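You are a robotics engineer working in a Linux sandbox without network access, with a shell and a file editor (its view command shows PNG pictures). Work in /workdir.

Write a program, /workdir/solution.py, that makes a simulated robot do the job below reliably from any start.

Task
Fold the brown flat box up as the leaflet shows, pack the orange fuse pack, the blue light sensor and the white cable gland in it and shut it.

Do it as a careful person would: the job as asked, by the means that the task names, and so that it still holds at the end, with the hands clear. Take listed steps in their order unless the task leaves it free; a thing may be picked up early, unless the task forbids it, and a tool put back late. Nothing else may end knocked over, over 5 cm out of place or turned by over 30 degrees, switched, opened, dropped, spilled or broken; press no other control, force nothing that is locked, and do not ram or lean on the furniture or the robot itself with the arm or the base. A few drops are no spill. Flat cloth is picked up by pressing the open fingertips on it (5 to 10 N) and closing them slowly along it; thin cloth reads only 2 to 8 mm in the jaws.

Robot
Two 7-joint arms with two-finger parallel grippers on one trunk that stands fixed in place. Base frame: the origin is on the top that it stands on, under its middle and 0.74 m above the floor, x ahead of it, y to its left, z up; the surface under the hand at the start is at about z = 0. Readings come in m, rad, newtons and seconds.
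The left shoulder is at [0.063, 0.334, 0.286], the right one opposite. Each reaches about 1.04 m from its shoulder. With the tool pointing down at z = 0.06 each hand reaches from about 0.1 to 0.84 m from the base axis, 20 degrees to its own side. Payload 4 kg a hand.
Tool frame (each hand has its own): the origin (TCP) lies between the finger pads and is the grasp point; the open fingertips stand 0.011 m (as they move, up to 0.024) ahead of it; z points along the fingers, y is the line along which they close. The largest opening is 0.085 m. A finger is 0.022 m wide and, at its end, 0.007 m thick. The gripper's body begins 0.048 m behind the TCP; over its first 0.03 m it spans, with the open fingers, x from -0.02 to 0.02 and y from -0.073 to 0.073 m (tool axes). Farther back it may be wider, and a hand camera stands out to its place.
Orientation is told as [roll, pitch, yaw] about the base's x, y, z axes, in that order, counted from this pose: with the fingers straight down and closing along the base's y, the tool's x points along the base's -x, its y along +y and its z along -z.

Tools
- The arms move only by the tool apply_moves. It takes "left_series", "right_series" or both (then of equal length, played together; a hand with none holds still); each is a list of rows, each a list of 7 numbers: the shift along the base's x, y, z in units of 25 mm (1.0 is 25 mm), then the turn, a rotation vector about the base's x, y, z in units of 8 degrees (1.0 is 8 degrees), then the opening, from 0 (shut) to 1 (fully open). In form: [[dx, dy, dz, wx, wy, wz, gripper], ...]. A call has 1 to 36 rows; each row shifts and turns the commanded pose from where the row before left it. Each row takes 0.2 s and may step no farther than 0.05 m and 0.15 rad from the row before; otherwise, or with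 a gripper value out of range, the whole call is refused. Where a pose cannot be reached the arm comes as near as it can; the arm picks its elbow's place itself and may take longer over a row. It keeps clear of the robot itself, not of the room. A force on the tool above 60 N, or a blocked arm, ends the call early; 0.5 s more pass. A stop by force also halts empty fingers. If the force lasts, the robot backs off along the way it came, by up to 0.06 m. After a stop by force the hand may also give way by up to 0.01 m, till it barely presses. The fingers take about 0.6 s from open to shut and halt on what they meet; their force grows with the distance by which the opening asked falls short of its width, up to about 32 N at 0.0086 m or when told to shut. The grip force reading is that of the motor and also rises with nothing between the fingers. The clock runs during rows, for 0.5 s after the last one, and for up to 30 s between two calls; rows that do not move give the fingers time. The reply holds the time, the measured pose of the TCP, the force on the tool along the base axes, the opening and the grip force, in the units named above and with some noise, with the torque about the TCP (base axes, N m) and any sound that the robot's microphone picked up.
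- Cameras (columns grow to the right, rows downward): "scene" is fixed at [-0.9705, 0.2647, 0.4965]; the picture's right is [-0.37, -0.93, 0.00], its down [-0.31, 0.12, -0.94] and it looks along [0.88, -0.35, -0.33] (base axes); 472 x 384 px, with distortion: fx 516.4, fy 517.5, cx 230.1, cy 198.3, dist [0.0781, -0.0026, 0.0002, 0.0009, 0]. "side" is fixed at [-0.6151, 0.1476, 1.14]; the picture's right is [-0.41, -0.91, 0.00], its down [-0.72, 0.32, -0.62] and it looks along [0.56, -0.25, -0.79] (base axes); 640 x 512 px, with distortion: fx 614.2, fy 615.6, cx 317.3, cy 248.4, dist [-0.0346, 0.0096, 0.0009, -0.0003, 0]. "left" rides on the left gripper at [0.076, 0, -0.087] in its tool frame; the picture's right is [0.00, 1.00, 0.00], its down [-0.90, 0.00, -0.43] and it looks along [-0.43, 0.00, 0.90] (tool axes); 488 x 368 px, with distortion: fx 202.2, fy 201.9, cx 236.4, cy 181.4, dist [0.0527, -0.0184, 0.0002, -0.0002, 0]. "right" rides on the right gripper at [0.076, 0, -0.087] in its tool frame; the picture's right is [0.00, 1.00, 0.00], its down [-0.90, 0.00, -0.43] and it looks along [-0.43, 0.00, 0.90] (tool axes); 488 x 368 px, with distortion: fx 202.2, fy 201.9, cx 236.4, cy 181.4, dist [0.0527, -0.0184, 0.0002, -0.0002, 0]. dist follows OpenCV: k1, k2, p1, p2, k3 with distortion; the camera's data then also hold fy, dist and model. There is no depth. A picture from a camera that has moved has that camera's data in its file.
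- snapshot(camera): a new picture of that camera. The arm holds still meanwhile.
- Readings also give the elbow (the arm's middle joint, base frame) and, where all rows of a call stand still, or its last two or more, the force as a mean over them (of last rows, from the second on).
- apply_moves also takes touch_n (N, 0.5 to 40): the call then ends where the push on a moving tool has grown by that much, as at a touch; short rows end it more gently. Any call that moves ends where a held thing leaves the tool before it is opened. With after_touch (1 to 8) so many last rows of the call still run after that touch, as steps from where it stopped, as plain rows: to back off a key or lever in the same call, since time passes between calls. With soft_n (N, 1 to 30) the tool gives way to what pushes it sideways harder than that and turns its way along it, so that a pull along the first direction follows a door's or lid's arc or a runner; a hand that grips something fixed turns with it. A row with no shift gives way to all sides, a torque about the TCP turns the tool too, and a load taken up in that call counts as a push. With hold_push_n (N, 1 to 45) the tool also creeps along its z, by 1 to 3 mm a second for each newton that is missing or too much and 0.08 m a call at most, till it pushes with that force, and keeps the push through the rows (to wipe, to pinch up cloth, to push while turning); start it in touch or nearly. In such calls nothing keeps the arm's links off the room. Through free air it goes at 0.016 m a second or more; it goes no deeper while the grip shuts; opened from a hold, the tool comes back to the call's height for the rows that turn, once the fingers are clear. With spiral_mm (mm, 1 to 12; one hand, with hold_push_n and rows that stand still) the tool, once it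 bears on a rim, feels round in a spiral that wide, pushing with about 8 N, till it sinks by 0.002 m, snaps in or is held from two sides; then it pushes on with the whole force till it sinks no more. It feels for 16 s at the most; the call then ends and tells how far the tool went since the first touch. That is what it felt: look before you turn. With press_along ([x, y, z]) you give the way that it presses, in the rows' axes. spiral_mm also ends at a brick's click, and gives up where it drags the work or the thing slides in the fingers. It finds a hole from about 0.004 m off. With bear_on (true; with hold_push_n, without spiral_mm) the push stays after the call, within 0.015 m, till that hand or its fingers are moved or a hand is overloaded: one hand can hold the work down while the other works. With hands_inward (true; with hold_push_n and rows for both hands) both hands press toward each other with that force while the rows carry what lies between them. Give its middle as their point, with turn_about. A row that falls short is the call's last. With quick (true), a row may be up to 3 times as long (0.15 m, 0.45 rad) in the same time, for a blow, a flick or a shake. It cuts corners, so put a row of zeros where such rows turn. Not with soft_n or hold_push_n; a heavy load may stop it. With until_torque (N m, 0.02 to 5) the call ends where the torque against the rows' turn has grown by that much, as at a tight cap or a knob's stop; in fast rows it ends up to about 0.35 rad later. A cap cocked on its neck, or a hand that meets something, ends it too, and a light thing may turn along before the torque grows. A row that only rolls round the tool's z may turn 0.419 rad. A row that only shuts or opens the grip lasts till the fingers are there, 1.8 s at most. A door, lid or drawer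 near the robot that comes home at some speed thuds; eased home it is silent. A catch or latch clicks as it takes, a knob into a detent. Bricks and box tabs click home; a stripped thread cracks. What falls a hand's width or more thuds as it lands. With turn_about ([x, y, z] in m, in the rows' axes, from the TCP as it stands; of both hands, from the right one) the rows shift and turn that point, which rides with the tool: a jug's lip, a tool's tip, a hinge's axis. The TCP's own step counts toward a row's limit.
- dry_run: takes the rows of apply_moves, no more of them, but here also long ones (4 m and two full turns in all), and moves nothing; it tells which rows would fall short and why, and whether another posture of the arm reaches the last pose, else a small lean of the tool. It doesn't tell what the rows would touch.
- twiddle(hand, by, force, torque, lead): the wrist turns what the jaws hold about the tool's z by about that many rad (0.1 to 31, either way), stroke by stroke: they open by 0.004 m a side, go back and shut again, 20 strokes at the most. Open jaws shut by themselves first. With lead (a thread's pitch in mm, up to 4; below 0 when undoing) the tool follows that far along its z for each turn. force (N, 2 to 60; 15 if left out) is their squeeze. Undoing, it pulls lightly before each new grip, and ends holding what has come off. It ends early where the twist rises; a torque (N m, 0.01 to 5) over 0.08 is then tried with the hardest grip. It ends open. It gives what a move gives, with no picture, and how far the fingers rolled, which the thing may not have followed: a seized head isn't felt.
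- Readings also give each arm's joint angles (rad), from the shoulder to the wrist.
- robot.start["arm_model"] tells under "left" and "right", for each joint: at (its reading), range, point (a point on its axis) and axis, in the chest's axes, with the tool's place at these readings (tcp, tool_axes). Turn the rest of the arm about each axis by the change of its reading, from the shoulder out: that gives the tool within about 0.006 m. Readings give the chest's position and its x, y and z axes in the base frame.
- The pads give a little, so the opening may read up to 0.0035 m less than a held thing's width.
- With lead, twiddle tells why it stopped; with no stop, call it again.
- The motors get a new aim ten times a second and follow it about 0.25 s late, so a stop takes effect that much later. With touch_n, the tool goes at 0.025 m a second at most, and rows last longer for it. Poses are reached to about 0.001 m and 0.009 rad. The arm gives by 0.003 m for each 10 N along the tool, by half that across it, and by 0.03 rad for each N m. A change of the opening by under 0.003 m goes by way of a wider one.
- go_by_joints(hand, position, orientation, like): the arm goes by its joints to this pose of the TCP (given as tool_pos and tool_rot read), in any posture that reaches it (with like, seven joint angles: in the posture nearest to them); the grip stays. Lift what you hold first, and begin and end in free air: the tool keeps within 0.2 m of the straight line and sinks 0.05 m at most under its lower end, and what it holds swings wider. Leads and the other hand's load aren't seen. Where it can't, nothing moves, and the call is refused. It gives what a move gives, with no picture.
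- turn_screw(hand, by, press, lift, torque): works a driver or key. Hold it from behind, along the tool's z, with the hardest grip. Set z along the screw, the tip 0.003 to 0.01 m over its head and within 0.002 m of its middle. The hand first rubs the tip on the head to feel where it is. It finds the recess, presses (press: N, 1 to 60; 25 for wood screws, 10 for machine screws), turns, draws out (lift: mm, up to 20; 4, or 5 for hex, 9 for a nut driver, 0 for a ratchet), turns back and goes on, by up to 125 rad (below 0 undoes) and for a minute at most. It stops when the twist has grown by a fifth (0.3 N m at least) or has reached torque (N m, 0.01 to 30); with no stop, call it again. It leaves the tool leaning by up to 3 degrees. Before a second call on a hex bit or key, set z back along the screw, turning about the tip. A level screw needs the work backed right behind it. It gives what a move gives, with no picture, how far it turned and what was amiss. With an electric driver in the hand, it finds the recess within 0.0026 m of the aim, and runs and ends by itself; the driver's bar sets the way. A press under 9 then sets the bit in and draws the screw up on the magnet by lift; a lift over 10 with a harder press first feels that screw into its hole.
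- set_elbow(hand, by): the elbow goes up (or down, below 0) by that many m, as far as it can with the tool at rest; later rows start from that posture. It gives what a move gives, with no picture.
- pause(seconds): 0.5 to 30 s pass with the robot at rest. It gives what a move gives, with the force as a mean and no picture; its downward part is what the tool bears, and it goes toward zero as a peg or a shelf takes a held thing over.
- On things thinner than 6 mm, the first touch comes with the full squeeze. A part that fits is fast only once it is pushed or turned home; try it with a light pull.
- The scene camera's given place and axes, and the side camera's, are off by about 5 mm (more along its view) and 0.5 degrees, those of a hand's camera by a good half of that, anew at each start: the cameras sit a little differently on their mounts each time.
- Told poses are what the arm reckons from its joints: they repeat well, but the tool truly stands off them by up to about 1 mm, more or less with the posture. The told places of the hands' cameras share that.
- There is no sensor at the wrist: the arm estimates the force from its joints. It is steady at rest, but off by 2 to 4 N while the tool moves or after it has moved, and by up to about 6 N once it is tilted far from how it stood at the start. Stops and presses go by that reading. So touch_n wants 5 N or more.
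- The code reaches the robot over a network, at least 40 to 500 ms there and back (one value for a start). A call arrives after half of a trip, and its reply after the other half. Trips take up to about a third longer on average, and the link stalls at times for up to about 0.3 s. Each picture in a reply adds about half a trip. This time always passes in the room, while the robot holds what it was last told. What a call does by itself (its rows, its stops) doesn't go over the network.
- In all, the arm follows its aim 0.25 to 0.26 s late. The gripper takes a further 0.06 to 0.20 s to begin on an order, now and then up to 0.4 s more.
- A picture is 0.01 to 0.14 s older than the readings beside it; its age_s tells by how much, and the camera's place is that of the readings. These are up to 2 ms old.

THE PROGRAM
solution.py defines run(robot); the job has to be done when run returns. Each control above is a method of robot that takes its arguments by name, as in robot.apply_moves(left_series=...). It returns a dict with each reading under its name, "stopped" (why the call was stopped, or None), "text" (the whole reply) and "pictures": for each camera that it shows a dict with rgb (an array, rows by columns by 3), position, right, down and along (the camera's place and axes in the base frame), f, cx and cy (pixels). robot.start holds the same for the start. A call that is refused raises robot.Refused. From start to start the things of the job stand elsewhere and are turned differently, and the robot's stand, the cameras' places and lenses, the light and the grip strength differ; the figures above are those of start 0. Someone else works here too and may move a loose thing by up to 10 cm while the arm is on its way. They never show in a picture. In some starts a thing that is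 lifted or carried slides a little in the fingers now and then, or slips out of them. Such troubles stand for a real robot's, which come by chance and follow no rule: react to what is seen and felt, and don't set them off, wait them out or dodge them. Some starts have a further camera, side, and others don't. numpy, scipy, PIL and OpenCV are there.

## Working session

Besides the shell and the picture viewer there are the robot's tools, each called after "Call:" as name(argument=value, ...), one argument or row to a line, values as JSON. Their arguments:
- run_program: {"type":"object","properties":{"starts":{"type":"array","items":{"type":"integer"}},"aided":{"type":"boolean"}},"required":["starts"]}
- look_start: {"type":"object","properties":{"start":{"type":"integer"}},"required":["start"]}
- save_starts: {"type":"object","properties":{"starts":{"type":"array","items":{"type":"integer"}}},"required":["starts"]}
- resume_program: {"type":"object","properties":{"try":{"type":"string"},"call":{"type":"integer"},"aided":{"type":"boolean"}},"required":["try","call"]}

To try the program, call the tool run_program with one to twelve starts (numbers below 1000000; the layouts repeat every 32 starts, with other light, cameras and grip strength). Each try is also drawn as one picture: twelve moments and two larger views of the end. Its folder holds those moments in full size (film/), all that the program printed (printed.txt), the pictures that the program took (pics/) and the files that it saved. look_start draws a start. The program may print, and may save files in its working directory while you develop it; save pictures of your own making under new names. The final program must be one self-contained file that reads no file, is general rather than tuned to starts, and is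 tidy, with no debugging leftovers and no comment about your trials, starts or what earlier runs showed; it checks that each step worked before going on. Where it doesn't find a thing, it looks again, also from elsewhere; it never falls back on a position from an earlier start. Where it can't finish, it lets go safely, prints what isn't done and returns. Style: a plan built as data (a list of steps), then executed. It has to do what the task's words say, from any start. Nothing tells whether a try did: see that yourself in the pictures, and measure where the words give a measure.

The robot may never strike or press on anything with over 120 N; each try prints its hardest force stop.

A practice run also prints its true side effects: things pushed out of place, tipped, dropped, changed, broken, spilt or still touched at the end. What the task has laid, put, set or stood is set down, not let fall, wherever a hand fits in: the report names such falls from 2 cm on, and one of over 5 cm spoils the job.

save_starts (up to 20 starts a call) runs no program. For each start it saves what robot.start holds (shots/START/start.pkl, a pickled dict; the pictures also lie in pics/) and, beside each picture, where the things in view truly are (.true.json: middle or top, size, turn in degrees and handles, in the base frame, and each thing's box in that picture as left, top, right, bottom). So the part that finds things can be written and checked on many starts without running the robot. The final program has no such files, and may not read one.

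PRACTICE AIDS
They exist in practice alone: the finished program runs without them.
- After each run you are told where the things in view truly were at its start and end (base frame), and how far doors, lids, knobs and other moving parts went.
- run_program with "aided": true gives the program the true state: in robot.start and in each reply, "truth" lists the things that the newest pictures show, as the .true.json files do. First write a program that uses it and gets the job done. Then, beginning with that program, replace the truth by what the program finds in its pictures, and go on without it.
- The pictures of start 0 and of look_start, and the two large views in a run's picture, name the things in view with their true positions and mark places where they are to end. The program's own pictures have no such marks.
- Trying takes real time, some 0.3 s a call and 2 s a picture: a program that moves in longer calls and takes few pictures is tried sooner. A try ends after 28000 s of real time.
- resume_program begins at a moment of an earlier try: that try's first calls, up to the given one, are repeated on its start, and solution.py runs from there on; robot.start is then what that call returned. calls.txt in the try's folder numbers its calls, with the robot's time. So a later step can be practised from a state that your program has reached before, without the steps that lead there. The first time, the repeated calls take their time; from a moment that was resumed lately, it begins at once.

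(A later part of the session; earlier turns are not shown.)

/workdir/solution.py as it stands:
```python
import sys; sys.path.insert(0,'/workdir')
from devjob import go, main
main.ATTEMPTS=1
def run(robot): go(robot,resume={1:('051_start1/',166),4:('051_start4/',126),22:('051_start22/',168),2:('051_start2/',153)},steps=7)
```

```bash
cd /workdir && printf "import sys; sys.path.insert(0,'/workdir')\nfrom devjob import go\ndef run(robot): go(robot)\n" > solution.py && ./build && cat src/1_geometry.py src/2_arms.py
```

```text
"""Folds the flat box, packs the fuse pack, the light sensor and the cable gland into it and shuts it.

Lengths are in mm, angles in degrees, joint angles in rad. A "place" is (x, y, yaw) on the bench.
The box frame has its origin under the middle of the floor, the front wall at -y and the lid at +y.
The job is the list PLAN at the end of this file.
"""
import itertools
import re
from contextlib import suppress
from functools import cache, partial
from typing import Callable, NamedTuple

import cv2
import numpy as np
from scipy.spatial import cKDTree
from scipy.spatial.distance import cdist
from scipy.spatial.transform import Rotation

X, Y, Z = np.eye(3)
ORIGIN = np.zeros(3)


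class Trouble(Exception):
    """A step could not be done as planned."""


class Refusal(Trouble):
    """The robot would not do a call, and nothing has moved."""


# ---------------------------------------------------------------- geometry

def sin(angle):
    return np.sin(np.radians(angle))


def cos(angle):
    return np.cos(np.radians(angle))


def norm(v):
    return np.linalg.norm(v, axis=-1)


def unit(v):
    v = np.asarray(v, float)
    return v / np.maximum(norm(v), 1e-9)[..., None]


def wrap(angle):
    return (angle + 180) % 360 - 180


def grid(*axes):
    """All combinations of the values on the axes, one to a row."""
    return np.stack(np.meshgrid(*axes, indexing="ij"), -1).reshape(-1, len(axes)).astype(float)


def turn(axis, angle):
    return cv2.Rodrigues(unit(axis) * np.radians(angle))[0]


def about(axis, rad):
    """Rotations about the y (1) or z (2) axis, for an array of angles."""
    i, j = (axis + 1) % 3, (axis + 2) % 3
    R = np.zeros(np.shape(rad) + (3, 3))
    R[..., axis, axis] = 1
    R[..., i, i] = R[..., j, j] = np.cos(rad)
    R[..., j, i] = np.sin(rad)
    R[..., i, j] = -R[..., j, i]
    return R


def spin(yaw):
    return about(2, np.radians(yaw))


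def flipped(R):
    return np.swapaxes(R, -1, -2)


def rotvec(R):
    return Rotation.from_matrix(R.reshape(-1, 3, 3)).as_rotvec().reshape(R.shape[:-1])


def to_world(place, points):
    """Points (n, 3) of a frame that stands at a place (3) or at many places (..., 3)."""
    place = np.asarray(place, float)
    return points @ spin(-place[..., 2]) + (place * [1, 1, 0])[..., None, :]


def to_local(place, points):
    place = np.asarray(place, float)
    return (points - place * [1, 1, 0]) @ spin(place[2])


def rim(corners, step):
    """Points along the edges of a closed polygon, each with its edge's direction."""
    points, ways = [], []
    for a, b in zip(corners, np.roll(corners, -1, 0)):
        n = max(1, int(norm(b - a) / step))
        points.append(a + np.outer((np.arange(n) + 0.5) / n, b - a))
        ways.append(np.tile(unit(b - a), (n, 1)))
    return np.vstack(points), np.vstack(ways)


def between(start, end, share):
    """The place a share of the way from one place to another, turning the short way round."""
    return start + np.concatenate([(end - start)[..., :2], wrap(end - start)[..., 2:]], -1) * share


class Balls(NamedTuple):
    """Bodies made of balls: centres (..., n, 3) and radii (n)."""
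    centres: np.ndarray
    radii: np.ndarray

    def gap(self, other):
        """The least gap between each of these bodies and one other body."""
        gaps = cdist(self.centres.reshape(-1, 3), other.centres) - other.radii
        return (gaps.min(1, initial=np.inf).reshape(self.centres.shape[:-1]) - self.radii).min(-1)


def joined(bodies):
    return Balls(np.concatenate([b.centres for b in bodies], -2), np.concatenate([b.radii for b in bodies]))


def dots(points, radius=0.0):
    return Balls(np.reshape(points, (-1, 3)), np.full(np.size(points) // 3, radius))


# ---------------------------------------------------------------- the things

CARD = 3.0
WALL_TOP = 54.0
BENCH_HALF = np.array([650.0, 360.0])
LEAFLET_FACE = np.array([[-210, -96.5, 0], [210, -96.5, 0], [210, 56, 265], [-210, 56, 265]])
LEAFLET = np.vstack([LEAFLET_FACE, [[-210, 96.5, 0], [210, 96.5, 0]]])


class Part(NamedTuple):
    """A thing to pack: its length, width and height as it lies, and its place in the box."""
    size: tuple
    slot: tuple


PARTS = {"orange fuse pack": Part((62, 38, 17), (-42, -2, 0)), "blue light sensor": Part((50, 36, 18), (42, -2, 0)),
         "white cable gland": Part((38, 21, 20), (0, 41, 90))}


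class Panel:
    """A convex piece of the blank, hinged to its parent along its first edge."""

    def __init__(self, parent, outline):
        corners = np.c_[np.array(outline, float), np.full(len(outline), CARD / 2)]
        self.parent, self.corners = parent, corners
        winding = np.sign(np.cross(corners[1] - corners[0], corners[2] - corners[1])[2])
        edges = unit(np.roll(corners, -1, 0) - corners) * winding
        self.axis = edges[0]
        self.normals = np.vstack([np.cross(edges, Z), Z, -Z])
        self.offsets = np.r_[(self.normals[:-2] * corners).sum(1), CARD, 0]
        self.rim, ways = rim(corners, 7)
        self.outward = np.cross(ways * winding, Z)
        self.on_hinge = np.abs((self.rim - corners[0]) @ self.normals[0]) < 0.1
        low, high = corners.min(0), corners.max(0)
        inner = grid(np.arange(low[0] + 11, high[0], 22), np.arange(low[1] + 11, high[1], 22), [CARD / 2])
        self.inner = inner[(inner @ self.normals.T < self.offsets).all(1)]


def blank():
    def strip(parent, half, start, end):
        return Panel(parent, [(-half, start), (half, start), (half, end), (-half, end)])

    panels = {
        "floor": strip(None, 96.5, -81.6, 81.6),
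        "front wall": strip("floor", 98, -81.6, -132.6),
        "wall top": strip("front wall", 97, -132.6, -139.4),
        "inner wall": strip("wall top", 93, -139.4, -188.5),
        "back wall": strip("floor", 98, 81.6, 132.4),
        "lid": strip("back wall", 92.2, 132.4, 285.2),
        "flap": Panel("lid", [(-88, 285.2), (88, 285.2), (76, 329), (-76, 329)]),
    }
    wing = np.array([(92.2, 279), (92.2, 137), (108, 144), (121, 155), (131, 169), (136, 185), (136, 261)])
    ear = np.array([(99.5, 78.2), (146, 78.2), (146, 117.2), (136, 136.7), (99.5, 136.7)])
    side = np.array([(96.5, -78.2), (96.5, 78.2), (148, 78.2), (148, -78.2)])
    for name, sx in SIDES.items():
        panels[f"{name} side"] = Panel("floor", side * [sx, 1])
        panels[f"{name} wing"] = Panel("lid", wing * [sx, 1])
        for end, sy in ENDS.items():
            panels[f"{name} {end} ear"] = Panel(f"{name} side", ear * [sx, sy])
    return panels


SIDES = {"left": -1, "right": 1}
ENDS = {"front": -1, "back": 1}
PANELS = blank()


def fold(angles, place=(0, 0, 0)):
    """For each panel the rotation and shift that take its flat points to where they are."""
    frames = {"floor": (spin(place[2]), np.array([place[0], place[1], 0.0]))}
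    for name, panel in PANELS.items():
        if panel.parent:
            R, t = frames[panel.parent]
            if angles.get(name):
                Q = turn(panel.axis, angles[name])
                R, t = R @ Q, t + R @ (panel.corners[0] - Q @ panel.corners[0])
            frames[name] = R, t
    return frames


def card_points(angles, names=PANELS):
    """Points all over the named panels, in the box frame."""
    frames = fold(angles)
    return np.vstack([np.vstack([PANELS[n].rim[::2], PANELS[n].corners, PANELS[n].inner]) @ frames[n][0].T
                      + frames[n][1] for n in names])


def branch(name):
    """A panel and all that hang on it."""
    return [name] + [n for child, panel in PANELS.items() if panel.parent == name for n in branch(child)]


def cast(origin, rays, frames, names=PANELS):
    """The number of the first panel that each ray meets (-1 for none) and how far away it is."""
    label, depth = np.full(len(rays), -1), np.full(len(rays), np.inf)
    for i, (name, panel) in enumerate(PANELS.items()):
        if name in names:
            R, t = frames[name]
            slope = (panel.normals @ R.T) @ rays.T
            slope[np.abs(slope) < 1e-9] = 1e-9
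            reach = (panel.offsets - panel.normals @ R.T @ (origin - t))[:, None] / slope
            enter = np.where(slope < 0, reach, 0).max(0)
            hit = (enter < np.where(slope > 0, reach, np.inf).min(0)) & (enter < depth)
            label[hit], depth[hit] = i, enter[hit]
    return label, depth


# ---------------------------------------------------------------- the arms

HANDS = ("left", "right")
OTHER = {"left": "right", "right": "left"}
UPPER_ARM, FOREARM, WRIST_TO_TCP = 420.8, 314.4, 309.5
SHOULDER = {"left": np.array([60, 330, 285.8]), "right": np.array([60, -330, 285.8])}
JOINT_SIGN = {"left": np.array([-1, 1, 1, 1, 1, 1, 1]), "right": np.array([1, 1, -1, 1, -1, 1, -1])}
JOINT_LOW = np.array([-3.054, -2.199, -3.054, 0.035, -3.054, -2.042, -3.054])
JOINT_HIGH = np.array([3.054, 2.199, 3.054, 2.531, 3.054, 2.042, 3.054])
FLANGE = np.diag([-1.0, -1, 1])
TOOL_DOWN = np.diag([-1.0, 1, -1])
OPEN = 85.0
CAMERA_AT = np.array([76.0, 0, -87])
POSTS = [(np.array(a, float), np.array(b, float), radius) for a, b, radius in [
    ((0, 0, 0), (0, 0, 40), 50), ((-85, 0, 90), (30, 0, 90), 36), ((0, 0, 100), (-190, 0, 820), 24),
    ((-190, -40, 860), (-190, 40, 860), 110), *[(top * [1, 1, 0], top, 56) for top in SHOULDER.values()]]]


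class Pose(NamedTuple):
    """Where the TCP is, the tool's axes, and the opening."""
    point: np.ndarray
    axes: np.ndarray
    opening: float

    def at(self, place):
        return Pose(to_world(place, self.point[None])[0], spin(place[2]) @ self.axes, self.opening)

    def shifted(self, by):
        return self._replace(point=self.point + by)


def tip_ahead(opening):
    """How far the fingertips stand ahead of the TCP."""
    return np.sqrt(57.5 ** 2 - (37 - (OPEN - opening) / 2) ** 2) - 33


def tip_at(point, axes, opening=0.0, offset=(0, 0, 0)):
    """The pose that puts the middle of the fingertips, or a tool point that far from it, at a point."""
    return Pose(np.asarray(point, float) - axes @ (offset + Z * tip_ahead(opening)), axes, float(opening))


def tip_of(pose, offset=(0, 0, 0)):
    return pose.point + pose.axes @ (offset + Z * tip_ahead(pose.opening))


def facing(camera):
    """Tool axes with the fingers straight down and the camera on the given side."""
    camera = unit(camera)
    return np.array([camera, np.cross(-Z, camera), -Z]).T


def lean(toward, angle):
    """The rotation that tips an upright hand's wrist toward a level direction."""
    return turn(np.cross(Z, toward), angle)


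def hand_balls(opening):
    """Balls (x, y, z, radius) in the tool frame that hold the hand; the first four are the pads."""
    half, tip = opening / 2, tip_ahead(opening)
    fingers = [(half + 2, tip - 9, 10), (half + 3, tip - 26, 11), (half * 0.8 + 14, tip - 48, 16),
               (half * 0.45 + 28, -40, 17), (half * 0.2 + 44, -60, 19), (28, -66, 22)]
    balls = [(0, side * y, z, r) for y, z, r in fingers for side in (-1, 1)]
    balls += [(0, 0, -62, 20), (0, 0, -108, 42), (0, 0, -145, 43), (84, 0, -100, 25), (56, 0, -108, 18),
              (-40, 0, -102, 23), (62, -25, -165, 25), (62, 25, -165, 25), (0, 0, -195, 45), (0, 0, -250, 47)]
    return np.array(balls, float)


def links(hand, q):
    """Elbow, wrist, TCP, tool axes and the joints' axes for joint angles (..., 7)."""
    angles = q * JOINT_SIGN[hand]
    R, axes, ahead = np.eye(3), [], []
    for i in range(7):
        R = R @ about(2 - i % 2, angles[..., i])
        axes.append(R[..., 2 - i % 2] * JOINT_SIGN[hand][i])
        ahead.append(R[..., 2])
    elbow = SHOULDER[hand] + UPPER_ARM * ahead[1]
    wrist = elbow + FOREARM * ahead[3]
    return elbow, wrist, wrist + WRIST_TO_TCP * ahead[5], R @ FLANGE, np.stack(axes, -2)


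def elbow_for(hand, wrist, swing):
    """The elbow for a wrist point, swung by so many degrees from its highest place."""
    reach = np.clip(norm(wrist - SHOULDER[hand]), 110, UPPER_ARM + FOREARM - 0.01)[..., None]
    way = unit(wrist - SHOULDER[hand])
    along = (UPPER_ARM ** 2 - FOREARM ** 2 + reach ** 2) / (2 * reach)
    up = unit(Z - way * way[..., 2:])
    swing = np.asarray(swing, float)[..., None]
    out = cos(swing) * up + sin(swing) * np.cross(way, up)
    return SHOULDER[hand] + along * way + np.sqrt(np.maximum(UPPER_ARM ** 2 - along ** 2, 0)) * out


def postures(hand, points, axes, swing, flip):
    """Joint angles that reach poses, each with its swing of the elbow and its way of bending the wrist."""
    wrist = points - WRIST_TO_TCP * axes[..., 2]
    elbow = elbow_for(hand, wrist, swing)

    def aim(v, sign=1):
        return np.arctan2(sign * v[:, 1], sign * v[:, 0]), sign * np.arccos(np.clip(v[:, 2], -1, 1))

    t1, t2 = aim(unit(elbow - SHOULDER[hand]))
    R = about(2, t1) @ about(1, t2)
    t3, t4 = aim(np.einsum("nji,nj->ni", R, unit(wrist - elbow)))
    rest = flipped(R @ about(2, t3) @ about(1, t4)) @ axes @ FLANGE
    t5, t6 = aim(rest[..., 2], flip)
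    t7 = np.arctan2(flip * rest[:, 2, 1], -flip * rest[:, 2, 0])
    return np.stack([t1, t2, t3, t4, t5, t6, t7], -1) * JOINT_SIGN[hand]


def follow(hand, q, points, axes, share):
    """Joint angles after a share of the way to poses; the arm turns its joints as little as it can."""
    elbow, wrist, tcp, now, spins = links(hand, q)
    pivots = np.stack([np.broadcast_to(SHOULDER[hand], elbow.shape)] * 3 + [elbow] + [wrist] * 3, -2)
    effect = np.concatenate([np.cross(spins, tcp[..., None, :] - pivots) / 1000, spins], -1)
    miss = np.concatenate([(points - tcp) / 1000, rotvec(axes @ flipped(now))], -1)
    return q + share * (effect @ np.linalg.solve(flipped(effect) @ effect + 1e-5 * np.eye(6), miss[..., None]))[..., 0]


def arm_balls(hand, elbow, wrist):
    """Balls along the upper arm (the first four) and the forearm."""
    upper = SHOULDER[hand] + (elbow - SHOULDER[hand])[..., None, :] * np.linspace(0.4, 1, 4)[:, None]
    fore = elbow[..., None, :] + (wrist - elbow)[..., None, :] * np.linspace(0.25, 1, 4)[:, None]
    return np.concatenate([upper, fore], -2), np.array([52, 48, 54, 60, 50, 44, 48, 54.0])


def body_balls(hand, q, opening):
    """The balls that hold the hand and the arm, for joint angles (..., 7)."""
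    elbow, wrist, tcp, axes, _ = links(hand, q)
    balls = hand_balls(opening)
    centres, radii = arm_balls(hand, elbow, wrist)
    palm = tcp[..., None, :] + balls[:, :3] @ flipped(axes)
    return Balls(np.concatenate([palm, centres], -2), np.r_[balls[:, 3], radii])
```

```bash
cd /workdir && cat src/4_planner.py src/5_robot.py
```

```text
# ---------------------------------------------------------------- planning

class Room:
    """What stands round the arms: the robot's own posts, the leaflet, and the pegboard behind the bench."""
    WAYS = unit(np.vstack([grid((-1, 0, 1), (-1, 0, 1), (0,))[[0, 1, 2, 3, 5, 6, 7, 8]], Z,
                           [(x, y, z) for x in (-300, 0, 300) for y, z in ((-265, 152.5), (265, 40.5), (0, 300))]]))
    EXTENT = (LEAFLET @ WAYS.T).max(0)

    def __init__(self):
        self.leaflet = self.bench = None
        self.doubt = 40.0
        self.dead_ends = []

    def to_posts(self, points):
        gaps = []
        for start, end, radius in POSTS:
            along = np.clip((points - start) @ (end - start) / norm(end - start) ** 2, 0, 1)
            gaps.append(norm(points - start - along[..., None] * (end - start)) - radius)
        return np.minimum.reduce(gaps)

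    def to_furniture(self, points):
        gaps = np.full(points.shape[:-1], 999.0)
        if self.leaflet is not None:
            gaps = (to_local(self.leaflet, points) @ self.WAYS.T - self.EXTENT).max(-1)
        if self.bench is not None:
            gaps = np.minimum(gaps, BENCH_HALF[1] + 10 - to_local(self.bench, points)[..., 1])
        return gaps - self.doubt

    def gap(self, balls):
        return (np.minimum(self.to_posts(balls.centres) - 6, self.to_furniture(balls.centres)) - balls.radii).min(-1)

    def inside(self, points):
        """How far points are within the edges of the bench."""
        return (BENCH_HALF - np.abs(to_local(self.bench, points)[..., :2])).min(-1)

    def ease(self, hand, q, opening):
        """How far postures are from all limits and obstacles: 0 at one, 1 or more when well clear."""
        balls = body_balls(hand, q, opening)
        upper = SHOULDER[hand] + (balls.centres[..., -5:-4, :] - SHOULDER[hand]) * np.linspace(0.15, 0.8, 3)[:, None]
        own = norm(balls.centres[..., :-10, None, :] - upper[..., None, :, :]) - balls.radii[:-10, None]
        return np.minimum.reduce([
            (np.minimum(q - JOINT_LOW, JOINT_HIGH - q).min(-1) - 0.05) / 0.25, (q[..., 3] - 0.3) / 0.5,
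            (np.abs(q[..., 5]) - 0.1) / 0.25, self.gap(balls) / 35, (own.min((-1, -2)) - 85) / 35,
            *[norm(q - end) / 0.4 - 1 for arm, end in self.dead_ends if arm == hand]])

    def rough_ease(self, role, hand, places):
        """A quick guess at the ease of each of a role's styles (columns) at many places (rows)."""
        wrists = to_world(places, role.wrists.reshape(-1, 3)).reshape(len(places), *role.wrists.shape)
        reach = norm(wrists - SHOULDER[hand])
        bend = np.arccos(np.clip((reach ** 2 - UPPER_ARM ** 2 - FOREARM ** 2) / (2 * UPPER_ARM * FOREARM), -1, 1))
        ease = np.minimum((JOINT_HIGH[3] - 0.05 - bend) / 0.25, (bend - 0.3) / 0.5).min(-1) * (hand in role.hands)
        i, j = np.nonzero(ease > 0)
        if len(i):
            wrists, ahead = wrists[i, j], role.axes[j, :, :, 2] @ spin(-places[i, 2])
            arms = []
            for swing in (-50, 0, 50):
                elbows = elbow_for(hand, wrists, swing)
                bend = np.arccos(np.clip((unit(wrists - elbows) * ahead).sum(-1), -1, 1))
                centres, radii = arm_balls(hand, elbows, wrists)
                gap = self.gap(Balls(centres[..., 3::2, :], radii[3::2]))
                arms.append(np.minimum((JOINT_HIGH[5] - 0.05 - bend) / 0.25, gap / 35).min(-1))
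            palms = Balls(to_world(places[i], role.bulk.centres[j]), role.bulk.radii)
            ease[i, j] = np.minimum.reduce([ease[i, j], np.max(arms, 0), self.gap(palms) / 35])
        return np.minimum(ease, 1)


class Style(NamedTuple):
    """One way of holding the hand for a motion: gives the pose for the motion's coordinates."""
    pose: Callable
    cost: float = 0.0


class Role:
    """A hand's share of a step: the styles that keep it off the card and the bench, tried at key coordinates."""

    def __init__(self, styles, keys, card=(), touching=6):
        self.keys, self.hands, card = keys, HANDS, dots(card)
        kept = []
        for style in styles:
            poses = [style.pose(*key) for key in keys]
            balls = [hand_balls(pose.opening) for pose in poses]
            palms = np.array([pose.point + b[:, :3] @ pose.axes.T for pose, b in zip(poses, balls)])
            radii = balls[0][:, 3]
            if (Balls(palms[:, touching:], radii[touching:]).gap(card).min() > -1
                    and (palms[:, 6:, 2] - radii[6:]).min() > 2):
                kept.append((style, [p.point for p in poses], [p.axes for p in poses], palms))
        if not kept:
            raise Trouble("no room for the hand")
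        self.styles, *arrays = zip(*kept)
        self.points, self.axes, palms = (np.array(column) for column in arrays)
        self.openings = [pose.opening for pose in poses]
        self.costs = np.array([style.cost for style in self.styles])
        self.wrists = self.points - WRIST_TO_TCP * self.axes[..., 2]
        self.palms = Balls(palms.reshape(len(kept), -1, 3), np.tile(radii, len(keys)))
        big = np.tile(np.isin(np.arange(len(radii)), (0, 8, 9, 13, 15, 18, 20)), len(keys))
        self.bulk = Balls(self.palms.centres[:, big], self.palms.radii[big])


@cache
def hands_ease(first, second):
    """For each pair of two roles' styles, how well the hands keep clear of each other."""
    return np.array([(second.bulk.gap(Balls(centres, first.bulk.radii)) - 4) / 30 for centres in first.bulk.centres])


class Trial(NamedTuple):
    """A role played by one hand in one style, from the posture q on."""
    hand: str
    role: Role
    style: Style
    q: np.ndarray
    swept: Balls
    ease: float
    cost: float


class Choice(NamedTuple):
    trials: tuple
    ease: float
    worth: float


def trials(room, role, hand, place, q_now, loose):
    """The best ways for a hand to play a role, found by following the arm through the keys."""
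    rough = room.rough_ease(role, hand, place[None])[0]
    best = [i for i in np.argsort(role.costs - rough) if rough[i] > 0][:48]
    if not best:
        return []
    way, swing, flip = grid(best, np.arange(-75, 76, 25), (1, -1)).T
    way = way.astype(int)
    points, axes = to_world(place, role.points)[way], spin(place[2]) @ role.axes[way]
    first = q = postures(hand, points[:, 0], axes[:, 0], swing, flip)
    ease, swept = np.ones(len(q)), []
    cost = role.costs[way] + np.abs(swing) / 600 + norm(q - q_now) / 60
    for k, opening in enumerate(role.openings):
        for share in (1 / 4, 1 / 3, 1 / 2, 1, 1) if k else (0,):
            q = follow(hand, q, points[:, k], axes[:, k], share)
            ease = np.minimum(ease, room.ease(hand, q, opening))
        swept.append(body_balls(hand, q, opening))
        ok = ease > 0
        if not ok.any():
            return []
        way, first, q, ease, cost, points, axes = (a[ok] for a in (way, first, q, ease, cost, points, axes))
        swept = [Balls(balls.centres[ok], balls.radii) for balls in swept]
    swept = joined(swept)
    cost = cost + 0.3 * (swept.gap(loose) < 0)
    found = []
    for i in np.argsort(cost - ease):
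        if sum(trial.style is role.styles[way[i]] for trial in found) < 4:
            found.append(Trial(hand, role, role.styles[way[i]], first[i], Balls(swept.centres[i], swept.radii),
                               ease[i], cost[i]))
    return found


def choose(room, roles, place, joints, loose, hands=HANDS):
    """The hands, styles and postures that play one or two roles best at a place, or None."""
    options = []
    for order in itertools.permutations(hands, len(roles)):
        columns = [trials(room, role, hand, place, joints[hand], loose) for role, hand in zip(roles, order)]
        for team in itertools.product(*columns):
            ease = min(trial.ease for trial in team)
            options.append(Choice(team, ease, ease - sum(trial.cost for trial in team)))
    best = None
    for option in sorted(options, key=lambda option: -option.worth):
        if best and option.worth <= best.worth:
            break
        ease = option.ease
        if len(roles) == 2:
            a, b = option.trials
            if hands_ease(*roles)[a.role.styles.index(a.style), b.role.styles.index(b.style)] <= 0:
                continue
            ease = min(ease, (a.swept.gap(b.swept) - 4) / 30)
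        if ease > 0 and (not best or option.worth - option.ease + ease > best.worth):
            best = Choice(option.trials, ease, option.worth - option.ease + ease)
    return best


def rough_worth(room, roles, places):
    """A quick guess at how well one or two roles can be played at many places; -inf where not at all."""
    best = np.full(len(places), -np.inf)
    for order in itertools.permutations(HANDS, len(roles)):
        rows, tables = np.arange(len(places)), []
        for role, hand in zip(roles, order):
            table = room.rough_ease(role, hand, places[rows]) if len(rows) else np.zeros((0, len(role.styles)))
            ok = table.max(1) > 0
            rows, tables = rows[ok], [t[ok] for t in tables + [table]]
        ease, cost = tables[0], roles[0].costs
        if len(roles) == 2:
            ease = np.minimum(np.minimum(ease[:, :, None], tables[1][:, None]), hands_ease(*roles))
            cost = cost[:, None] + roles[1].costs
        worth = np.where(ease > 0, ease - cost, -np.inf).reshape(len(rows), cost.size).max(1)
        best[rows] = np.maximum(best[rows], worth)
    return best


class Airspace:
    """Where one arm may travel, among the room, the card and other bodies."""

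    def __init__(self, room, hand, opening, card, bodies):
        self.room, self.hand, self.opening, self.bodies = room, hand, opening, bodies
        self.card = cKDTree(card)
        self.random = np.random.default_rng()

    def freedom(self, q):
        balls = body_balls(self.hand, q, self.opening)
        near = self.card.query(balls.centres, distance_upper_bound=100)[0]
        low = (np.minimum(near - 15, balls.centres[..., 2] - 60) - balls.radii).min(-1)
        return np.minimum.reduce([low, self.room.gap(balls) - 5, balls.gap(self.bodies) - 15])

    def postures_near(self, q):
        """Postures scattered round the given ones that are free, with the fingers pointing downward."""
        q = q + self.random.normal(size=q.shape) * self.random.choice([0.12, 0.25, 0.5, 0.9], (len(q), 1))
        _, _, tcp, axes, _ = links(self.hand, q)
        q = q[(axes[:, 2, 2] < -0.4) & (tcp[:, 2] < 650) & (self.room.ease(self.hand, q, self.opening) > 0)]
        return q[self.freedom(q) > 8] if len(q) else q

    def free(self, ends, a, b):
        """Whether straight joint moves are free; near the given ends they may be as tight as those are."""
        q = a[..., None, :] + (b - a)[..., None, :] * np.linspace(0, 1, 24)[:, None]
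        least = (self.freedom(ends) - 2 + 25 * norm(q[..., None, :] - ends)).min(-1)
        return (self.freedom(q) > np.minimum(0, least)).all(-1)

    def route(self, start, goal):
        """Postures that lead from one posture to another by straight joint moves, or None."""
        free = partial(self.free, np.array([start, goal]))
        if free(start, goal):
            return [goal]
        vias = self.postures_near(start + (goal - start) * self.random.uniform(-0.2, 1.2, (1200, 1)).clip(0, 1))[:200]
        if not len(vias):
            return None
        out, back = vias[free(start, vias)], vias[free(vias, goal)]
        length = norm(out - start)[:, None] + cdist(out, back) + norm(back - goal)
        for i, j in zip(*np.unravel_index(np.argsort(length, None)[:400], length.shape)):
            if free(out[i], back[j]):
                return [out[i], goal] if (out[i] == back[j]).all() else [out[i], back[j], goal]
        return None

    def way_out(self, start, work):
        """A route to the nearest posture that is well clear of some work, or None."""
        q = self.postures_near(np.tile(start, (3000, 1)))
        q = q[body_balls(self.hand, q, self.opening).gap(work) > 45]
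        if not len(q):
            return None
        q = q[np.argsort(norm(q - start))[:240]]
        q = q[np.argsort(~self.free(start[None], start, q), kind="stable")]
        return next(filter(None, (self.route(start, goal) for goal in q[::1 + len(q) // 8])), None)


# ---------------------------------------------------------------- driving the robot

FEELING = {"speed": 5, "touch_n": 12}
MOST_GIVE = 28.0


class Arms:
    """The calls that move the arms, with a record of where each hand is told to be."""

    def __init__(self, robot):
        self.robot, self.readings = robot, robot.start
        self.aim = {hand: self.pose(hand) for hand in HANDS}
        self.carrying, self.clicks = False, 0

    def pose(self, hand):
        axes = Rotation.from_euler("xyz", self.readings[f"{hand}_tool_rot"]).as_matrix() @ TOOL_DOWN
        return Pose(1000 * np.array(self.readings[f"{hand}_tool_pos"]), axes,
                    min(OPEN, 1000 * self.readings[f"{hand}_gripper_width"]))

    def force(self, hand):
        return np.array(self.readings[f"{hand}_wrist_force"])

    def joints(self):
        return {hand: np.array(self.readings[f"{hand}_joint angles"]) for hand in HANDS}

    def balls(self, hand):
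        return body_balls(hand, self.joints()[hand], self.pose(hand).opening)

    def call(self, control, **arguments):
        try:
            self.readings = getattr(self.robot, control)(**arguments)
        except self.robot.Refused as refusal:
            raise Refusal(f"the robot refused: {refusal}") from None
        self.clicks += self.readings["text"].count("click")
        stop = self.readings["stopped"] or ("out of reach" in self.readings["text"] and "a pose was out of reach")
        if stop:
            self.take_stock()
        return stop

    def take_stock(self):
        """Takes the hands to be told to be where they are."""
        self.aim = {hand: self.pose(hand)._replace(opening=self.aim[hand].opening) for hand in HANDS}

    def pause(self, seconds):
        self.call("pause", seconds=seconds)

    def move(self, paths, speed, **options):
        """Takes hands through their poses, in step with each other, at so many mm a row."""
        ahead = [{**self.aim, **dict(zip(paths, poses))} for poses in zip(*paths.values())]
        restarts = 0
        while ahead:
            ahead = [row for a, b in zip([self.aim] + ahead, ahead) for row in self.split(a, b, speed)]
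            rows = ahead[:36]
            series = {f"{hand}_series": [self.row(a[hand], b[hand]) for a, b in zip([self.aim] + rows, rows)]
                      for hand in HANDS if hand in paths or restarts}
            stop = self.call("apply_moves", **series, **options)
            if not stop:
                self.aim, ahead = rows[-1], ahead[36:]
            elif "left the tool" in stop and not self.carrying and restarts < 6:
                ahead, restarts = ahead[int(re.search(r"row (\d+)", stop)[1]) - 1:], restarts + 1
            else:
                raise Trouble(stop)

    @staticmethod
    def split(start, end, speed):
        turns = {hand: rotvec(end[hand].axes @ start[hand].axes.T) for hand in HANDS}
        count = int(np.ceil(max(1, *[max(norm(end[hand].point - start[hand].point) / speed, norm(turns[hand]) / 0.13)
                                     for hand in HANDS]) - 1e-6))
        return [{hand: Pose(start[hand].point + share * (end[hand].point - start[hand].point),
                            cv2.Rodrigues(share * turns[hand])[0] @ start[hand].axes,
                            start[hand].opening + share * (end[hand].opening - start[hand].opening))
                 for hand in HANDS} for share in np.arange(1, count) / count] + [end]

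    @staticmethod
    def row(start, end):
        return np.r_[(end.point - start.point) / 25, np.degrees(rotvec(end.axes @ start.axes.T)) / 8,
                     np.clip(end.opening / OPEN, 0, 1)].tolist()

    def travel(self, hand, posture):
        """Goes by the joints to a posture, in hops that stay near their straight lines."""
        start, route = self.joints()[hand], [posture]
        while route:
            _, _, tcp, axes, _ = links(hand, np.linspace(start, route[0], 9))
            if norm(tcp - np.linspace(tcp[0], tcp[-1], 9)).max() > 120 or tcp[:, 2].min() < tcp[::8, 2].min() - 25:
                route.insert(0, (start + route[0]) / 2)
                continue
            start = route.pop(0)
            stop = self.call("go_by_joints", hand=hand, position=(tcp[-1] / 1000).tolist(), like=start.tolist(),
                             orientation=Rotation.from_matrix(axes[-1] @ TOOL_DOWN).as_euler("xyz").tolist())
            if stop:
                raise Trouble(stop)
            self.aim = {**self.aim, hand: Pose(tcp[-1], axes[-1], self.aim[hand].opening)}

    def open_to(self, openings):
        paths = {hand: [self.aim[hand]._replace(opening=opening)] for hand, opening in openings.items()
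                 if abs(opening - self.aim[hand].opening) > 0.5}
        if paths:
            self.move(paths, 10)

    def to_height(self, hand, height, **options):
        """Takes a hand's fingertips straight up or down to a height, as far as they will go."""
        with suppress(Trouble):
            self.move({hand: [self.aim[hand].shifted(Z * (height - tip_of(self.aim[hand])[2]))]}, 10, **options)

    def withdraw(self):
        """Lets go of whatever is held, down on what lies below, and lifts the hands straight up."""
        carrying, self.carrying = self.carrying, False
        for hand in HANDS:
            if self.aim[hand].opening < self.pose(hand).opening - 3:
                if carrying:
                    self.to_height(hand, 6, touch_n=7)
                with suppress(Trouble):
                    self.open_to({hand: min(OPEN, self.pose(hand).opening + 16)})
            if tip_of(self.pose(hand))[2] < 105:
                self.to_height(hand, 125)
        self.take_stock()


class Worker:
    """A hand at work in its chosen style, in a frame that stands at a place."""

    def __init__(self, arms, trial, place):
        self.arms, self.hand, self.style, self.place = arms, trial.hand, trial.style, place
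        self.hover = trial.role.keys[0]
        self.bias = ORIGIN

    def poses(self, path):
        return [self.style.pose(*coordinates).at(self.place) for coordinates in path]

    def go(self, *path, speed=6, **options):
        self.arms.move({self.hand: self.poses(path)}, speed, **options)

    def feel(self, *path):
        """Goes through air that ought to be free, and stops if it is not."""
        self.go(*path, **FEELING)

    def tare(self):
        self.bias = self.arms.force(self.hand)

    def force(self):
        return self.arms.force(self.hand) - self.bias

    def give(self):
        """How far the hand stands off from where it is told to be."""
        return self.arms.pose(self.hand).point - self.arms.aim[self.hand].point

    def way(self, start, end):
        """The direction from one set of coordinates to another."""
        a, b = self.poses([start, end])
        return unit(b.point - a.point)

    def press(self, newtons):
        """Bears straight down with a force, short of blocking a soft arm; the hand has to be in touch or nearly."""
        for _ in range(7):
            force, give = self.force(), self.give()[2]
            miss = Z * newtons - force
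            if (miss[2] < 0.1 * newtons or give > MOST_GIVE - 2) and np.abs(miss[:2]).max() < 4 and miss[2] > -4:
                return
            softness = np.clip(give / force[2], 0.3, 1.1) if force[2] > 5 else 0.35
            step = -miss * [0.45, 0.45, 0] - Z * min(miss[2] * softness, MOST_GIVE - give)
            self.arms.move({self.hand: [self.arms.aim[self.hand].shifted(step * min(1, 14 / norm(step)))]}, 4)
        if self.force()[2] < 0.6 * newtons:
            raise Trouble("the hand finds nothing firm to press on")


def together(workers, paths, speed, **options):
    workers[0].arms.move({worker.hand: worker.poses(path) for worker, path in zip(workers, paths)}, speed, **options)
```

```bash
cd /workdir && cat src/6_job.py src/8_plan.py
```

```text
# ---------------------------------------------------------------- the job's state, and getting to the work

def apart(a, b):
    """How far two places are from each other, a degree counting as 3 mm."""
    return np.hypot(norm((a - b)[..., :2]), 3 * wrap((a - b)[..., 2]))


@cache
def viewpoints(height, away_from=None):
    """The role of holding the hand's camera over a frame's origin, turned away from a given azimuth."""
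    def style(azimuth, tilt, aside):
        axes = lean(X, tilt) @ facing(X)
        camera = height * np.array([np.tan(np.radians(8 + tilt)), aside, 1])
        pose = Pose(camera - axes @ CAMERA_AT, axes, 0.0).at((0, 0, azimuth))
        return Style(lambda: pose, abs(tilt) / 80 + abs(aside) / 2)

    return Role([style(*option) for option in grid(np.arange(0, 360, 30), (-20, 0, 20), (-0.4, 0, 0.4))
                 if away_from is None or abs(wrap(option[0] - away_from)) >= 110], [()])


class Job:
    """What is known of the box, the parts and the room, kept up to date by looking."""

    def __init__(self, robot):
        self.robot, self.arms, self.room = robot, Arms(robot), Room()
        self.cameras = {name: Camera(name, picture) for name, picture in robot.start["pictures"].items()}
        self.fixed = [name for name in self.cameras if name not in HANDS]
        self.place, self.angles, self.measured = None, {}, {}
        self.parts = {}

    def card(self):
        return np.zeros((0, 3)) if self.place is None else to_world(self.place, card_points(self.angles))

    def loose(self):
        """The parts that lie on the bench, each as a ball."""
        return {name: dots([*place[:2], 5], np.hypot(*PARTS[name].size[:2]) / 2 + 5)
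                for name, place in self.parts.items() if not self.lies_in_box(name)}

    def choose(self, roles, place, hands=HANDS):
        return choose(self.room, roles, place, self.arms.joints(), joined([dots(()), *self.loose().values()]), hands)

    def airspace(self, hand):
        return Airspace(self.room, hand, self.arms.pose(hand).opening, self.card(), self.arms.balls(OTHER[hand]))

    def travel(self, hand, route):
        """Follows a route, if there is one and the robot takes it; else its next posture is shunned from then on."""
        for posture in route or ():
            try:
                self.arms.travel(hand, posture)
            except Refusal:
                self.room.dead_ends.append((hand, posture))
                return False
        return bool(route)

    def step_aside(self, hand, work):
        return any(self.travel(hand, self.airspace(hand).way_out(self.arms.joints()[hand], work)) for _ in range(2))

    def bring(self, choice, busy=dots(())):
        """Takes the chosen hands to their first keys, and an idle arm out of their way and of a busy space.

        Tells whether it could; a posture that was not reached is shunned from then on.
        """
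        arms, goals = self.arms, {trial.hand: trial for trial in choice.trials}
        work = joined([trial.swept for trial in choice.trials] + [busy])
        arms.open_to({hand: min(arms.aim[hand].opening, goals[hand].role.openings[0] if hand in goals else 0)
                      for hand in HANDS})
        waiting = list(goals)
        for _ in range(8):
            hand = waiting[0]
            if OTHER[hand] not in goals and arms.balls(OTHER[hand]).gap(work) < 25:
                if not self.step_aside(OTHER[hand], work):
                    self.step_aside(hand, arms.balls(OTHER[hand])._replace(radii=arms.balls(hand).radii + 120))
                continue
            routes = ((hand, self.airspace(hand).route(arms.joints()[hand], goals[hand].q)) for hand in waiting
                      if body_balls(hand, goals[hand].q, 0).gap(arms.balls(OTHER[hand])) > 0)
            hand, route = next((found for found in routes if found[1]), (hand, None))
            if self.travel(hand, route):
                waiting.remove(hand)
            elif self.room.ease(hand, goals[hand].q, 0) < -0.9:
                break
            elif not route:
                way = body_balls(hand, np.linspace(arms.joints()[hand], goals[hand].q, 6), 0)
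                way = Balls(way.centres.reshape(-1, 3), np.tile(way.radii, 6))
                if not self.step_aside(OTHER[hand], way):
                    self.step_aside(OTHER[hand], goals[hand].swept)
                waiting = [hand] + [other for other in goals if other != hand]
            if not waiting:
                arms.open_to({hand: trial.role.openings[0] for hand, trial in goals.items()})
                return True
        self.room.dead_ends.append((waiting[0], goals[waiting[0]].q))
        return False

    def view(self, name, picture=None):
        bodies = [self.arms.balls(hand) for hand in HANDS] + [dots(list(SHOULDER.values()), 100)]
        bodies += [dots(np.linspace(a, b, int(1.2 * norm(b - a) / radius) + 2), radius) for a, b, radius in POSTS]
        if self.arms.carrying:
            bodies += [dots(tip_of(self.arms.pose(hand), -8 * Z), 38) for hand in HANDS]
        body = joined(bodies)
        view = View(self.cameras[name], picture or self.robot.snapshot(camera=name)["pictures"][name],
                    Balls(body.centres, body.radii + 4))
        view.ignore_leaflet(self.room.leaflet)
        return view

    def from_above(self, place, height, hands=HANDS):
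        """Takes a hand's camera over a place and gives its view; asked again, one from another side."""
        place, azimuth = np.array([place[0], place[1], 0.0]), None
        sight = dots([place + Z * share * height for share in (0.3, 0.6)], 70)
        for _ in range(2):
            choices = (self.choose([viewpoints(height, azimuth)], place, hands) for _ in range(4))
            choice = next((choice for choice in choices if not choice or self.bring(choice, sight)), None)
            if not choice:
                return
            hand = choice.trials[0].hand
            azimuth = round(np.degrees(np.arctan2(*self.arms.pose(hand).axes[1::-1, 0])))
            yield self.view(hand)

    def note_furniture(self, views):
        leaflet = find_leaflet(views, self.place)
        if leaflet is not None:
            for view in views:
                view.ignore_leaflet(leaflet)
            bench = find_bench(views, leaflet, np.vstack([to_world(leaflet, LEAFLET), *SHOULDER.values(), self.place]))
            if bench is not None:
                self.room.leaflet, self.room.bench = leaflet, bench

    def note_parts(self, views, names, within=np.inf):
        """Takes over where views show parts, the clearest view counting; gives the doubts of those seen."""
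        doubts = {}
        for name in names:
            others = dots([place * [1, 1, 0] for other, place in self.parts.items() if other != name], 24)
            before = self.parts.get(name)
            finds = [find for view in views for find in find_part(view, name)
                     if self.room.inside(find.place) > -10 and dots(find.place * [1, 1, 0]).gap(others) > 0
                     and (before is None or norm((find.place - before)[:2]) < within)]
            if finds:
                place, doubts[name] = min(finds, key=lambda find: find.doubt)
                if before is None or within == np.inf or norm((place - before)[:2]) > 1.5 * doubts[name]:
                    self.parts[name] = place
        return doubts

    def survey(self):
        """Finds the blank, the furniture and the parts, and learns how the cameras sit on their mounts."""
        views = [self.view(name, picture) for name, picture in self.robot.start["pictures"].items()]
        further = (view for y in (-300, 0, 300) for view in self.from_above((450, y), 520))
        while (place := find_blank(views)) is None:
            views.append(next(further, None))
            if not views[-1]:
                raise Trouble("the flat box is nowhere to be seen")
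        self.place = place
        self.note_furniture(views)
        for height in (430, 480, 380):
            middle = to_world(self.place, 40 * Y[None])[0]
            views = [view for hand in HANDS for view in self.from_above(middle, height, [hand])]
            views += [self.view(name) for name in self.fixed]
            for camera in self.cameras.values():
                camera.mount = np.zeros(6)
            place = find_blank(views)
            fit = fit_box(views, self.place if place is None else place, {}, calibrate=True)
            self.place = fit.place
            self.note_furniture(views)
            if fit.share > 0.6 and self.room.bench is not None:
                break
        else:
            raise Trouble("the flat box and the bench cannot be made out")
        self.room.doubt = 12.0
        self.note_parts(views, PARTS)
        for name in PARTS:
            if name not in self.parts:
                self.find_again(name)

    def believe(self, fit):
        """Takes over the box's place from a fit that deserves it; tells whether it did."""
        sure = fit.share > 0.55 and (fit.doubt < 4.5 or apart(fit.place, self.place) < 8)
        if sure:
            self.place = fit.place
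        return sure

    def glance(self, hands):
        """Brings the places of the box and the parts up to date from where hands are; tells whether it could."""
        views = [self.view(hand) for hand in hands]
        self.note_parts(views, self.loose(), 160)
        return self.believe(locate_box(views, self.place, self.angles))

    def find_box(self):
        """Makes sure of the box's place from above."""
        views = [self.view(name) for name in self.fixed]
        for view in self.from_above(self.place, 420):
            views.append(view)
            starts = self.place + grid((0, -150, 150), (0, -150, 150), [0])
            if any(self.believe(locate_box(views, start, self.angles)) for start in starts):
                return
        raise Trouble("the box cannot be made out")

    def check(self, folds):
        """Measures hinges, from further sides when in doubt; tells whether each stands in its range."""
        usual = {name: angles[1] for name, angles in folds.items()}
        views = [self.view(hand) for hand in HANDS]
        further = self.from_above(to_world(self.place, card_points({**self.angles, **usual}, folds)).mean(0), 350)
        while True:
            angles = {**self.angles, **usual}
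            for _ in range(2):
                measured, lead = measure_hinges(views, locate_box(views, self.place, angles).place, angles, list(folds))
                angles.update({name: usual[name] if abs(angle - usual[name]) < 7 else angle
                               for name, angle in measured.items()})
            self.angles, self.measured = {name: angle for name, angle in angles.items() if angle > 12}, measured
            right = all(low <= measured[name] <= high for name, (low, _, high) in folds.items())
            sure = self.believe(locate_box(views, self.place, self.angles)) and lead > 150
            view = None if sure and (right or len(views) > 2) else next(further, None)
            if not view:
                return right
            views.append(view)

    def begin(self, roles, path=()):
        """Gets hands to the start of roles on the box, clears parts out of their way, and makes sure of the box."""
        for _ in range(8):
            planned, choice = self.place, self.choose(roles, self.place)
            if not choice:
                raise Trouble("the hands do not reach the work")
            zone = joined([trial.swept for trial in choice.trials] + [dots(self.card(), -25)]
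                          + [dots(to_world(place, card_points(self.angles)[::3]), 12) for place in path])
            if self.clear_away(zone):
                continue
            dome = grid((-60, 60), (-110, 0, 110, 220), (80,))
            if not self.bring(choice, dots(to_world([self.place, *path], dome), 105)):
                continue
            if not self.glance([trial.hand for trial in choice.trials]):
                self.find_box()
                if apart(planned, self.place) < 20 and not self.bring(choice):
                    continue
            if apart(planned, self.place) < 20 and not self.in_the_way(zone):
                workers = [Worker(self.arms, trial, self.place) for trial in choice.trials]
                together(workers, [[worker.hover] for worker in workers], 20)
                return workers
        raise Trouble("the hands do not get to the work")

    def in_the_way(self, zone):
        return [name for name, ball in self.loose().items() if ball.gap(zone) < 0]

    def clear_away(self, zone):
        """Puts the parts that lie in a zone on free spots of the bench; tells whether there were any."""
        names = self.in_the_way(zone)
        for name in names:
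            spots = to_world(self.room.bench, grid(*[np.arange(70 - half, half - 69, 29) for half in BENCH_HALF], [0]))
            others = joined([dots(())] + [ball for other, ball in self.loose().items() if other != name])
            balls = Balls(spots[:, None] + Z * 10, np.array([40.0]))
            room = np.minimum(balls.gap(joined([zone, dots(self.card()[::3])])), 200)
            worth = room - 0.3 * norm(spots - self.parts[name] * [1, 1, 0])
            worth[(room < 20) | (balls.gap(others) < 25) | (self.room.gap(balls) < 80)] = -np.inf
            for _ in range(12):
                spot = spots[np.argmax(worth)]
                if np.isfinite(worth.max()) and self.plan_lift(name, [self.parts[name], spot + Z * self.parts[name][2]]):
                    self.shift_part(name, lambda: spot + Z * self.parts[name][2])
                    break
                worth[norm(spots - spot) < 70] = -np.inf
            else:
                raise Trouble(f"there is no free spot for the {name}")
        return bool(names)

    def plan_lift(self, name, ends):
        try:
            return self.choose([lifting(PARTS[name], ends, self.card())], ORIGIN)
        except Trouble:
            return None

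    def find_again(self, name):
        """Looks for a part from above where it was, then all over the bench."""
        middles = [self.parts[name]] if name in self.parts else []
        middles += [self.place, *sorted(to_world(self.room.bench, grid((-460, -150, 150, 460), (-170, 130), [0])),
                                        key=lambda middle: norm((middle - self.place)[:2]))]
        if not any(self.note_parts([view], [name]) for middle in middles for view in self.from_above(middle, 380)):
            raise Trouble(f"the {name} is nowhere to be seen")

    def reach_for(self, name, target):
        """Takes a hand over a part till a close look bears its place out; gives the hand and the ends of its way."""
        for _ in range(6):
            ends = [self.parts[name], target()]
            choice = self.plan_lift(name, ends)
            if not choice:
                raise Trouble(f"no hand can take the {name} to its place")
            if not self.bring(choice):
                continue
            hand = Worker(self.arms, choice.trials[0], ORIGIN)
            doubt = self.note_parts([self.view(hand.hand)], [name]).get(name)
            if doubt is None:
                self.find_again(name)
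                continue
            seen = self.parts[name] - Z * 180 * round((self.parts[name][2] - ends[0][2]) / 180)
            if apart(ends[0], seen) < (45 if doubt < 5 else 12):
                ends[0] = self.parts[name] = seen
                return hand, ends
        raise Trouble(f"the {name} does not stay where it was seen")

    def shift_part(self, name, target, boxed=False):
        """Sets a part down on the bench or in the box, at the place that target() gives; gives the hand used."""
        arms, width = self.arms, PARTS[name].size[1]
        for _ in range(5):
            hand, ends = self.reach_for(name, target)
            hand.go((0, 70, width + 24), speed=20)
            hand.feel((0, GRIP_HEIGHT, width + 24))
            hand.go((0, GRIP_HEIGHT, 0))
            try:
                arms.carrying = True
                hold_fast(hand, [(share, None, 0) for share in np.linspace(0, 1, 7)], 18)
                if boxed and not (self.glance([hand.hand]) and apart(ends[1], target()) < 45):
                    raise Trouble("the box is no longer where it was")
                ends[1] = target()
                set_down(hand, 1, CARD * boxed)
                self.parts[name] = ends[1]
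                return hand.hand
            except Trouble as trouble:
                print(f"moving the {name}: {trouble}")
            if holds(hand):
                way = [(share, HOVER, 0) for share in np.linspace(1, 0, 13)]
                nearest = np.argmin([norm(pose.point - arms.pose(hand.hand).point) for pose in hand.poses(way)])
                hand.go(*way[min(nearest + 1, 12):], speed=18)
                set_down(hand, 0, 0)
                self.find_box()
            else:
                self.parts[name] = arms.pose(hand.hand).point * [1, 1, 0]
                arms.withdraw()
                self.find_again(name)
        raise Trouble(f"the {name} does not stay in the fingers")

    def lies_in_box(self, name):
        return (np.abs(to_local(self.place, self.parts[name])[:2]) < (80, 66)).all()

    def berth(self, places, angles):
        """How far the box, folded so and at these places, is from the furniture, the posts and the bench's edge."""
        card = np.vstack([card_points(angles)[::9], *[PANELS[n].corners @ R.T + t for n, (R, t) in fold(angles).items()]])
        gaps = self.room.inside(to_world(places, np.vstack([PANELS["floor"].corners, 215 * Y]))).min(1) - 10
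        on = np.nonzero(gaps > -60)[0]
        points = to_world(places[on], card)
        gaps[on] = np.minimum.reduce([gaps[on], self.room.to_furniture(points).min(1) - 5,
                                      self.room.to_posts(points[:, card[:, 2] > 8]).min(1, initial=99) - 10])
        return gaps

    def stations(self, demands):
        """Places that the box can slide to, best first for the coming steps, with how well each suits them."""
        steps = np.arange(-630, 631, 30)
        places = self.place + grid(steps, steps, np.arange(-90, 91, 10) if handles(self) else [0])
        places = places[self.room.inside(places * [1, 1, 0]) > 90]
        least = min(0, self.berth(self.place[None], self.angles)[0] - 3)
        for share in (1, 0.5, 0.25, 0.75, 0.12, 0.37, 0.62, 0.87):
            places = places[self.berth(between(self.place, places, share), self.angles) > least * (1 - share ** 3)]
        cramped = np.maximum(220 - self.room.to_posts(places * [1, 1, 0] + 80 * Z), 0) + np.maximum(100 - places[:, 0], 0)
        worth = -apart(places, self.place) / (1500 if handles(self) else 500) - cramped / 200
        for ball in self.loose().values():
            near = cdist(to_world(places, card_points(self.angles)[::25]).reshape(-1, 3), ball.centres) < 60
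            worth -= 0.15 * near.reshape(len(places), -1).any(1)
        alive, angles = np.arange(len(places)), self.angles
        for k, (roles, folds) in enumerate(demands if handles(self) else demands[:1]):
            angles = {**angles, **folds}
            alive = alive[self.berth(places[alive], angles) > 0]
            rough = rough_worth(self.room, roles, places[alive])
            alive, rough = alive[np.isfinite(rough)], rough[np.isfinite(rough)]
            worth[alive] += 0.7 ** k * (0.8 + rough)
            if k == 0:
                able = alive
            alive = alive[np.argsort(-worth[alive])[:600]]
        able = able[np.argsort(-worth[able])]
        return places[able], worth[able]

    def settle(self, demands, move_anyway=False):
        """Slides the box to a better place, unless the hands can do the next step well where it is."""
        roles, folds = demands[0]
        here = self.berth(self.place[None], {**self.angles, **folds})[0] > -8 and self.choose(roles, self.place)
        if here and here.ease > 0.3 and not move_anyway:
            return
        best = (here.ease + 0.1 if here and not move_anyway else 0, None)
        places, _ = self.stations(demands)
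        places = places[apart(places, self.place) > (60 if move_anyway else 20)]
        for _ in range(25):
            if not len(places) or best[0] > 0.45:
                break
            there = self.choose(roles, places[0])
            if there and there.ease > best[0] and self.choose([sliding(self, places[0])], self.place):
                best = there.ease, places[0]
            places = places[apart(places, places[0]) > 45]
        if best[1] is not None:
            (carry_box if handles(self) else drag_blank)(self, best[1])


# ---------------------------------------------------------------- the plan

ATTEMPTS = 5


class Step(NamedTuple):
    """What to do and the hands' roles in it; it either folds hinges to (least, usual, most) degrees or packs a part."""
    name: str
    roles: Callable
    act: Callable
    folds: dict = {}
    clicks: int = 0
    part: str = ""

    def demand(self, job):
        return self.roles(job), {name: angles[1] for name, angles in self.folds.items()}

    def done(self, job):
        return job.lies_in_box(self.part) if self.part else job.check(self.folds) and job.arms.clicks >= self.clicks


PLAN = [
    Step("fold the sides up", lambda job: edge_roles(96.5, 0, 51.5, ()),
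         partial(fold_pair, panel="side", width=51.5, newtons=27, angle=166),
         {"left side": (74, 87, 115), "right side": (74, 87, 115)}),
    *[Step(f"turn the {side} {end} ear in", lambda job, key=(side, end): ear_roles(*key), fold_ear,
           {f"{side} {end} ear": (66, 84, 120)}) for end in ("back", "front") for side in SIDES],
    Step("crease the front wall", lambda job: front_roles(False), curl_front,
         {"front wall": (38, 52, 80), "wall top": (42, 62, 130)}),
    Step("roll the inner wall in and lock its tabs", lambda job: front_roles(True), lock_front,
         {"front wall": (76, 90, 110), "wall top": (50, 90, 130), "inner wall": (50, 90, 130)}, clicks=1),
    Step("fold the lid's wings", lambda job: edge_roles(92.2, 215, 43.8, frozen(TRAY)),
         partial(fold_pair, panel="wing", width=43.8, newtons=25, angle=168),
         {"left wing": (82, 98, 135), "right wing": (82, 98, 135)}),
    Step("fold the lid's flap", lambda job: flap_roles(), fold_flap, {"flap": (44, 60, 115)}),
    Step("fold the back wall up", lambda job: back_wall_roles(), fold_back_wall, {"back wall": (24, 37, 90)}),
    *[Step(f"pack the {name}", partial(packing_roles, name=name), partial(pack, name=name), part=name) for name in PARTS],
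    Step("shut the lid", lambda job: shutting_roles(), shut_lid, {"back wall": (78, 89, 105), "lid": (85, 93, 110)}),
]


def carry_out(job, steps):
    """Does the first of the steps and checks it, in several attempts if need be; tells whether it worked."""
    step = steps[0]
    job.room.dead_ends.clear()
    for attempt in range(ATTEMPTS):
        try:
            try:
                demands = [coming.demand(job) for coming in steps[:6]]
                job.settle(demands, move_anyway=attempt >= 2)
                step.act(job, demands[0][0])
            except Trouble as trouble:
                print(f"{step.name}: {trouble}")
                job.arms.withdraw()
            if step.done(job):
                return True
            print(f"{step.name}: not yet as it should be")
        except Trouble as trouble:
            print(f"{step.name}, while checking: {trouble}")
            job.arms.withdraw()
    return False


def run(robot):
    job, steps = Job(robot), list(PLAN)
    try:
        job.survey()
        while steps and carry_out(job, steps):
            print("done:", steps.pop(0).name)
    except Trouble as trouble:
        print(trouble)
    job.arms.withdraw()
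    if steps:
        print("not done:", "; ".join(step.name for step in steps))
```

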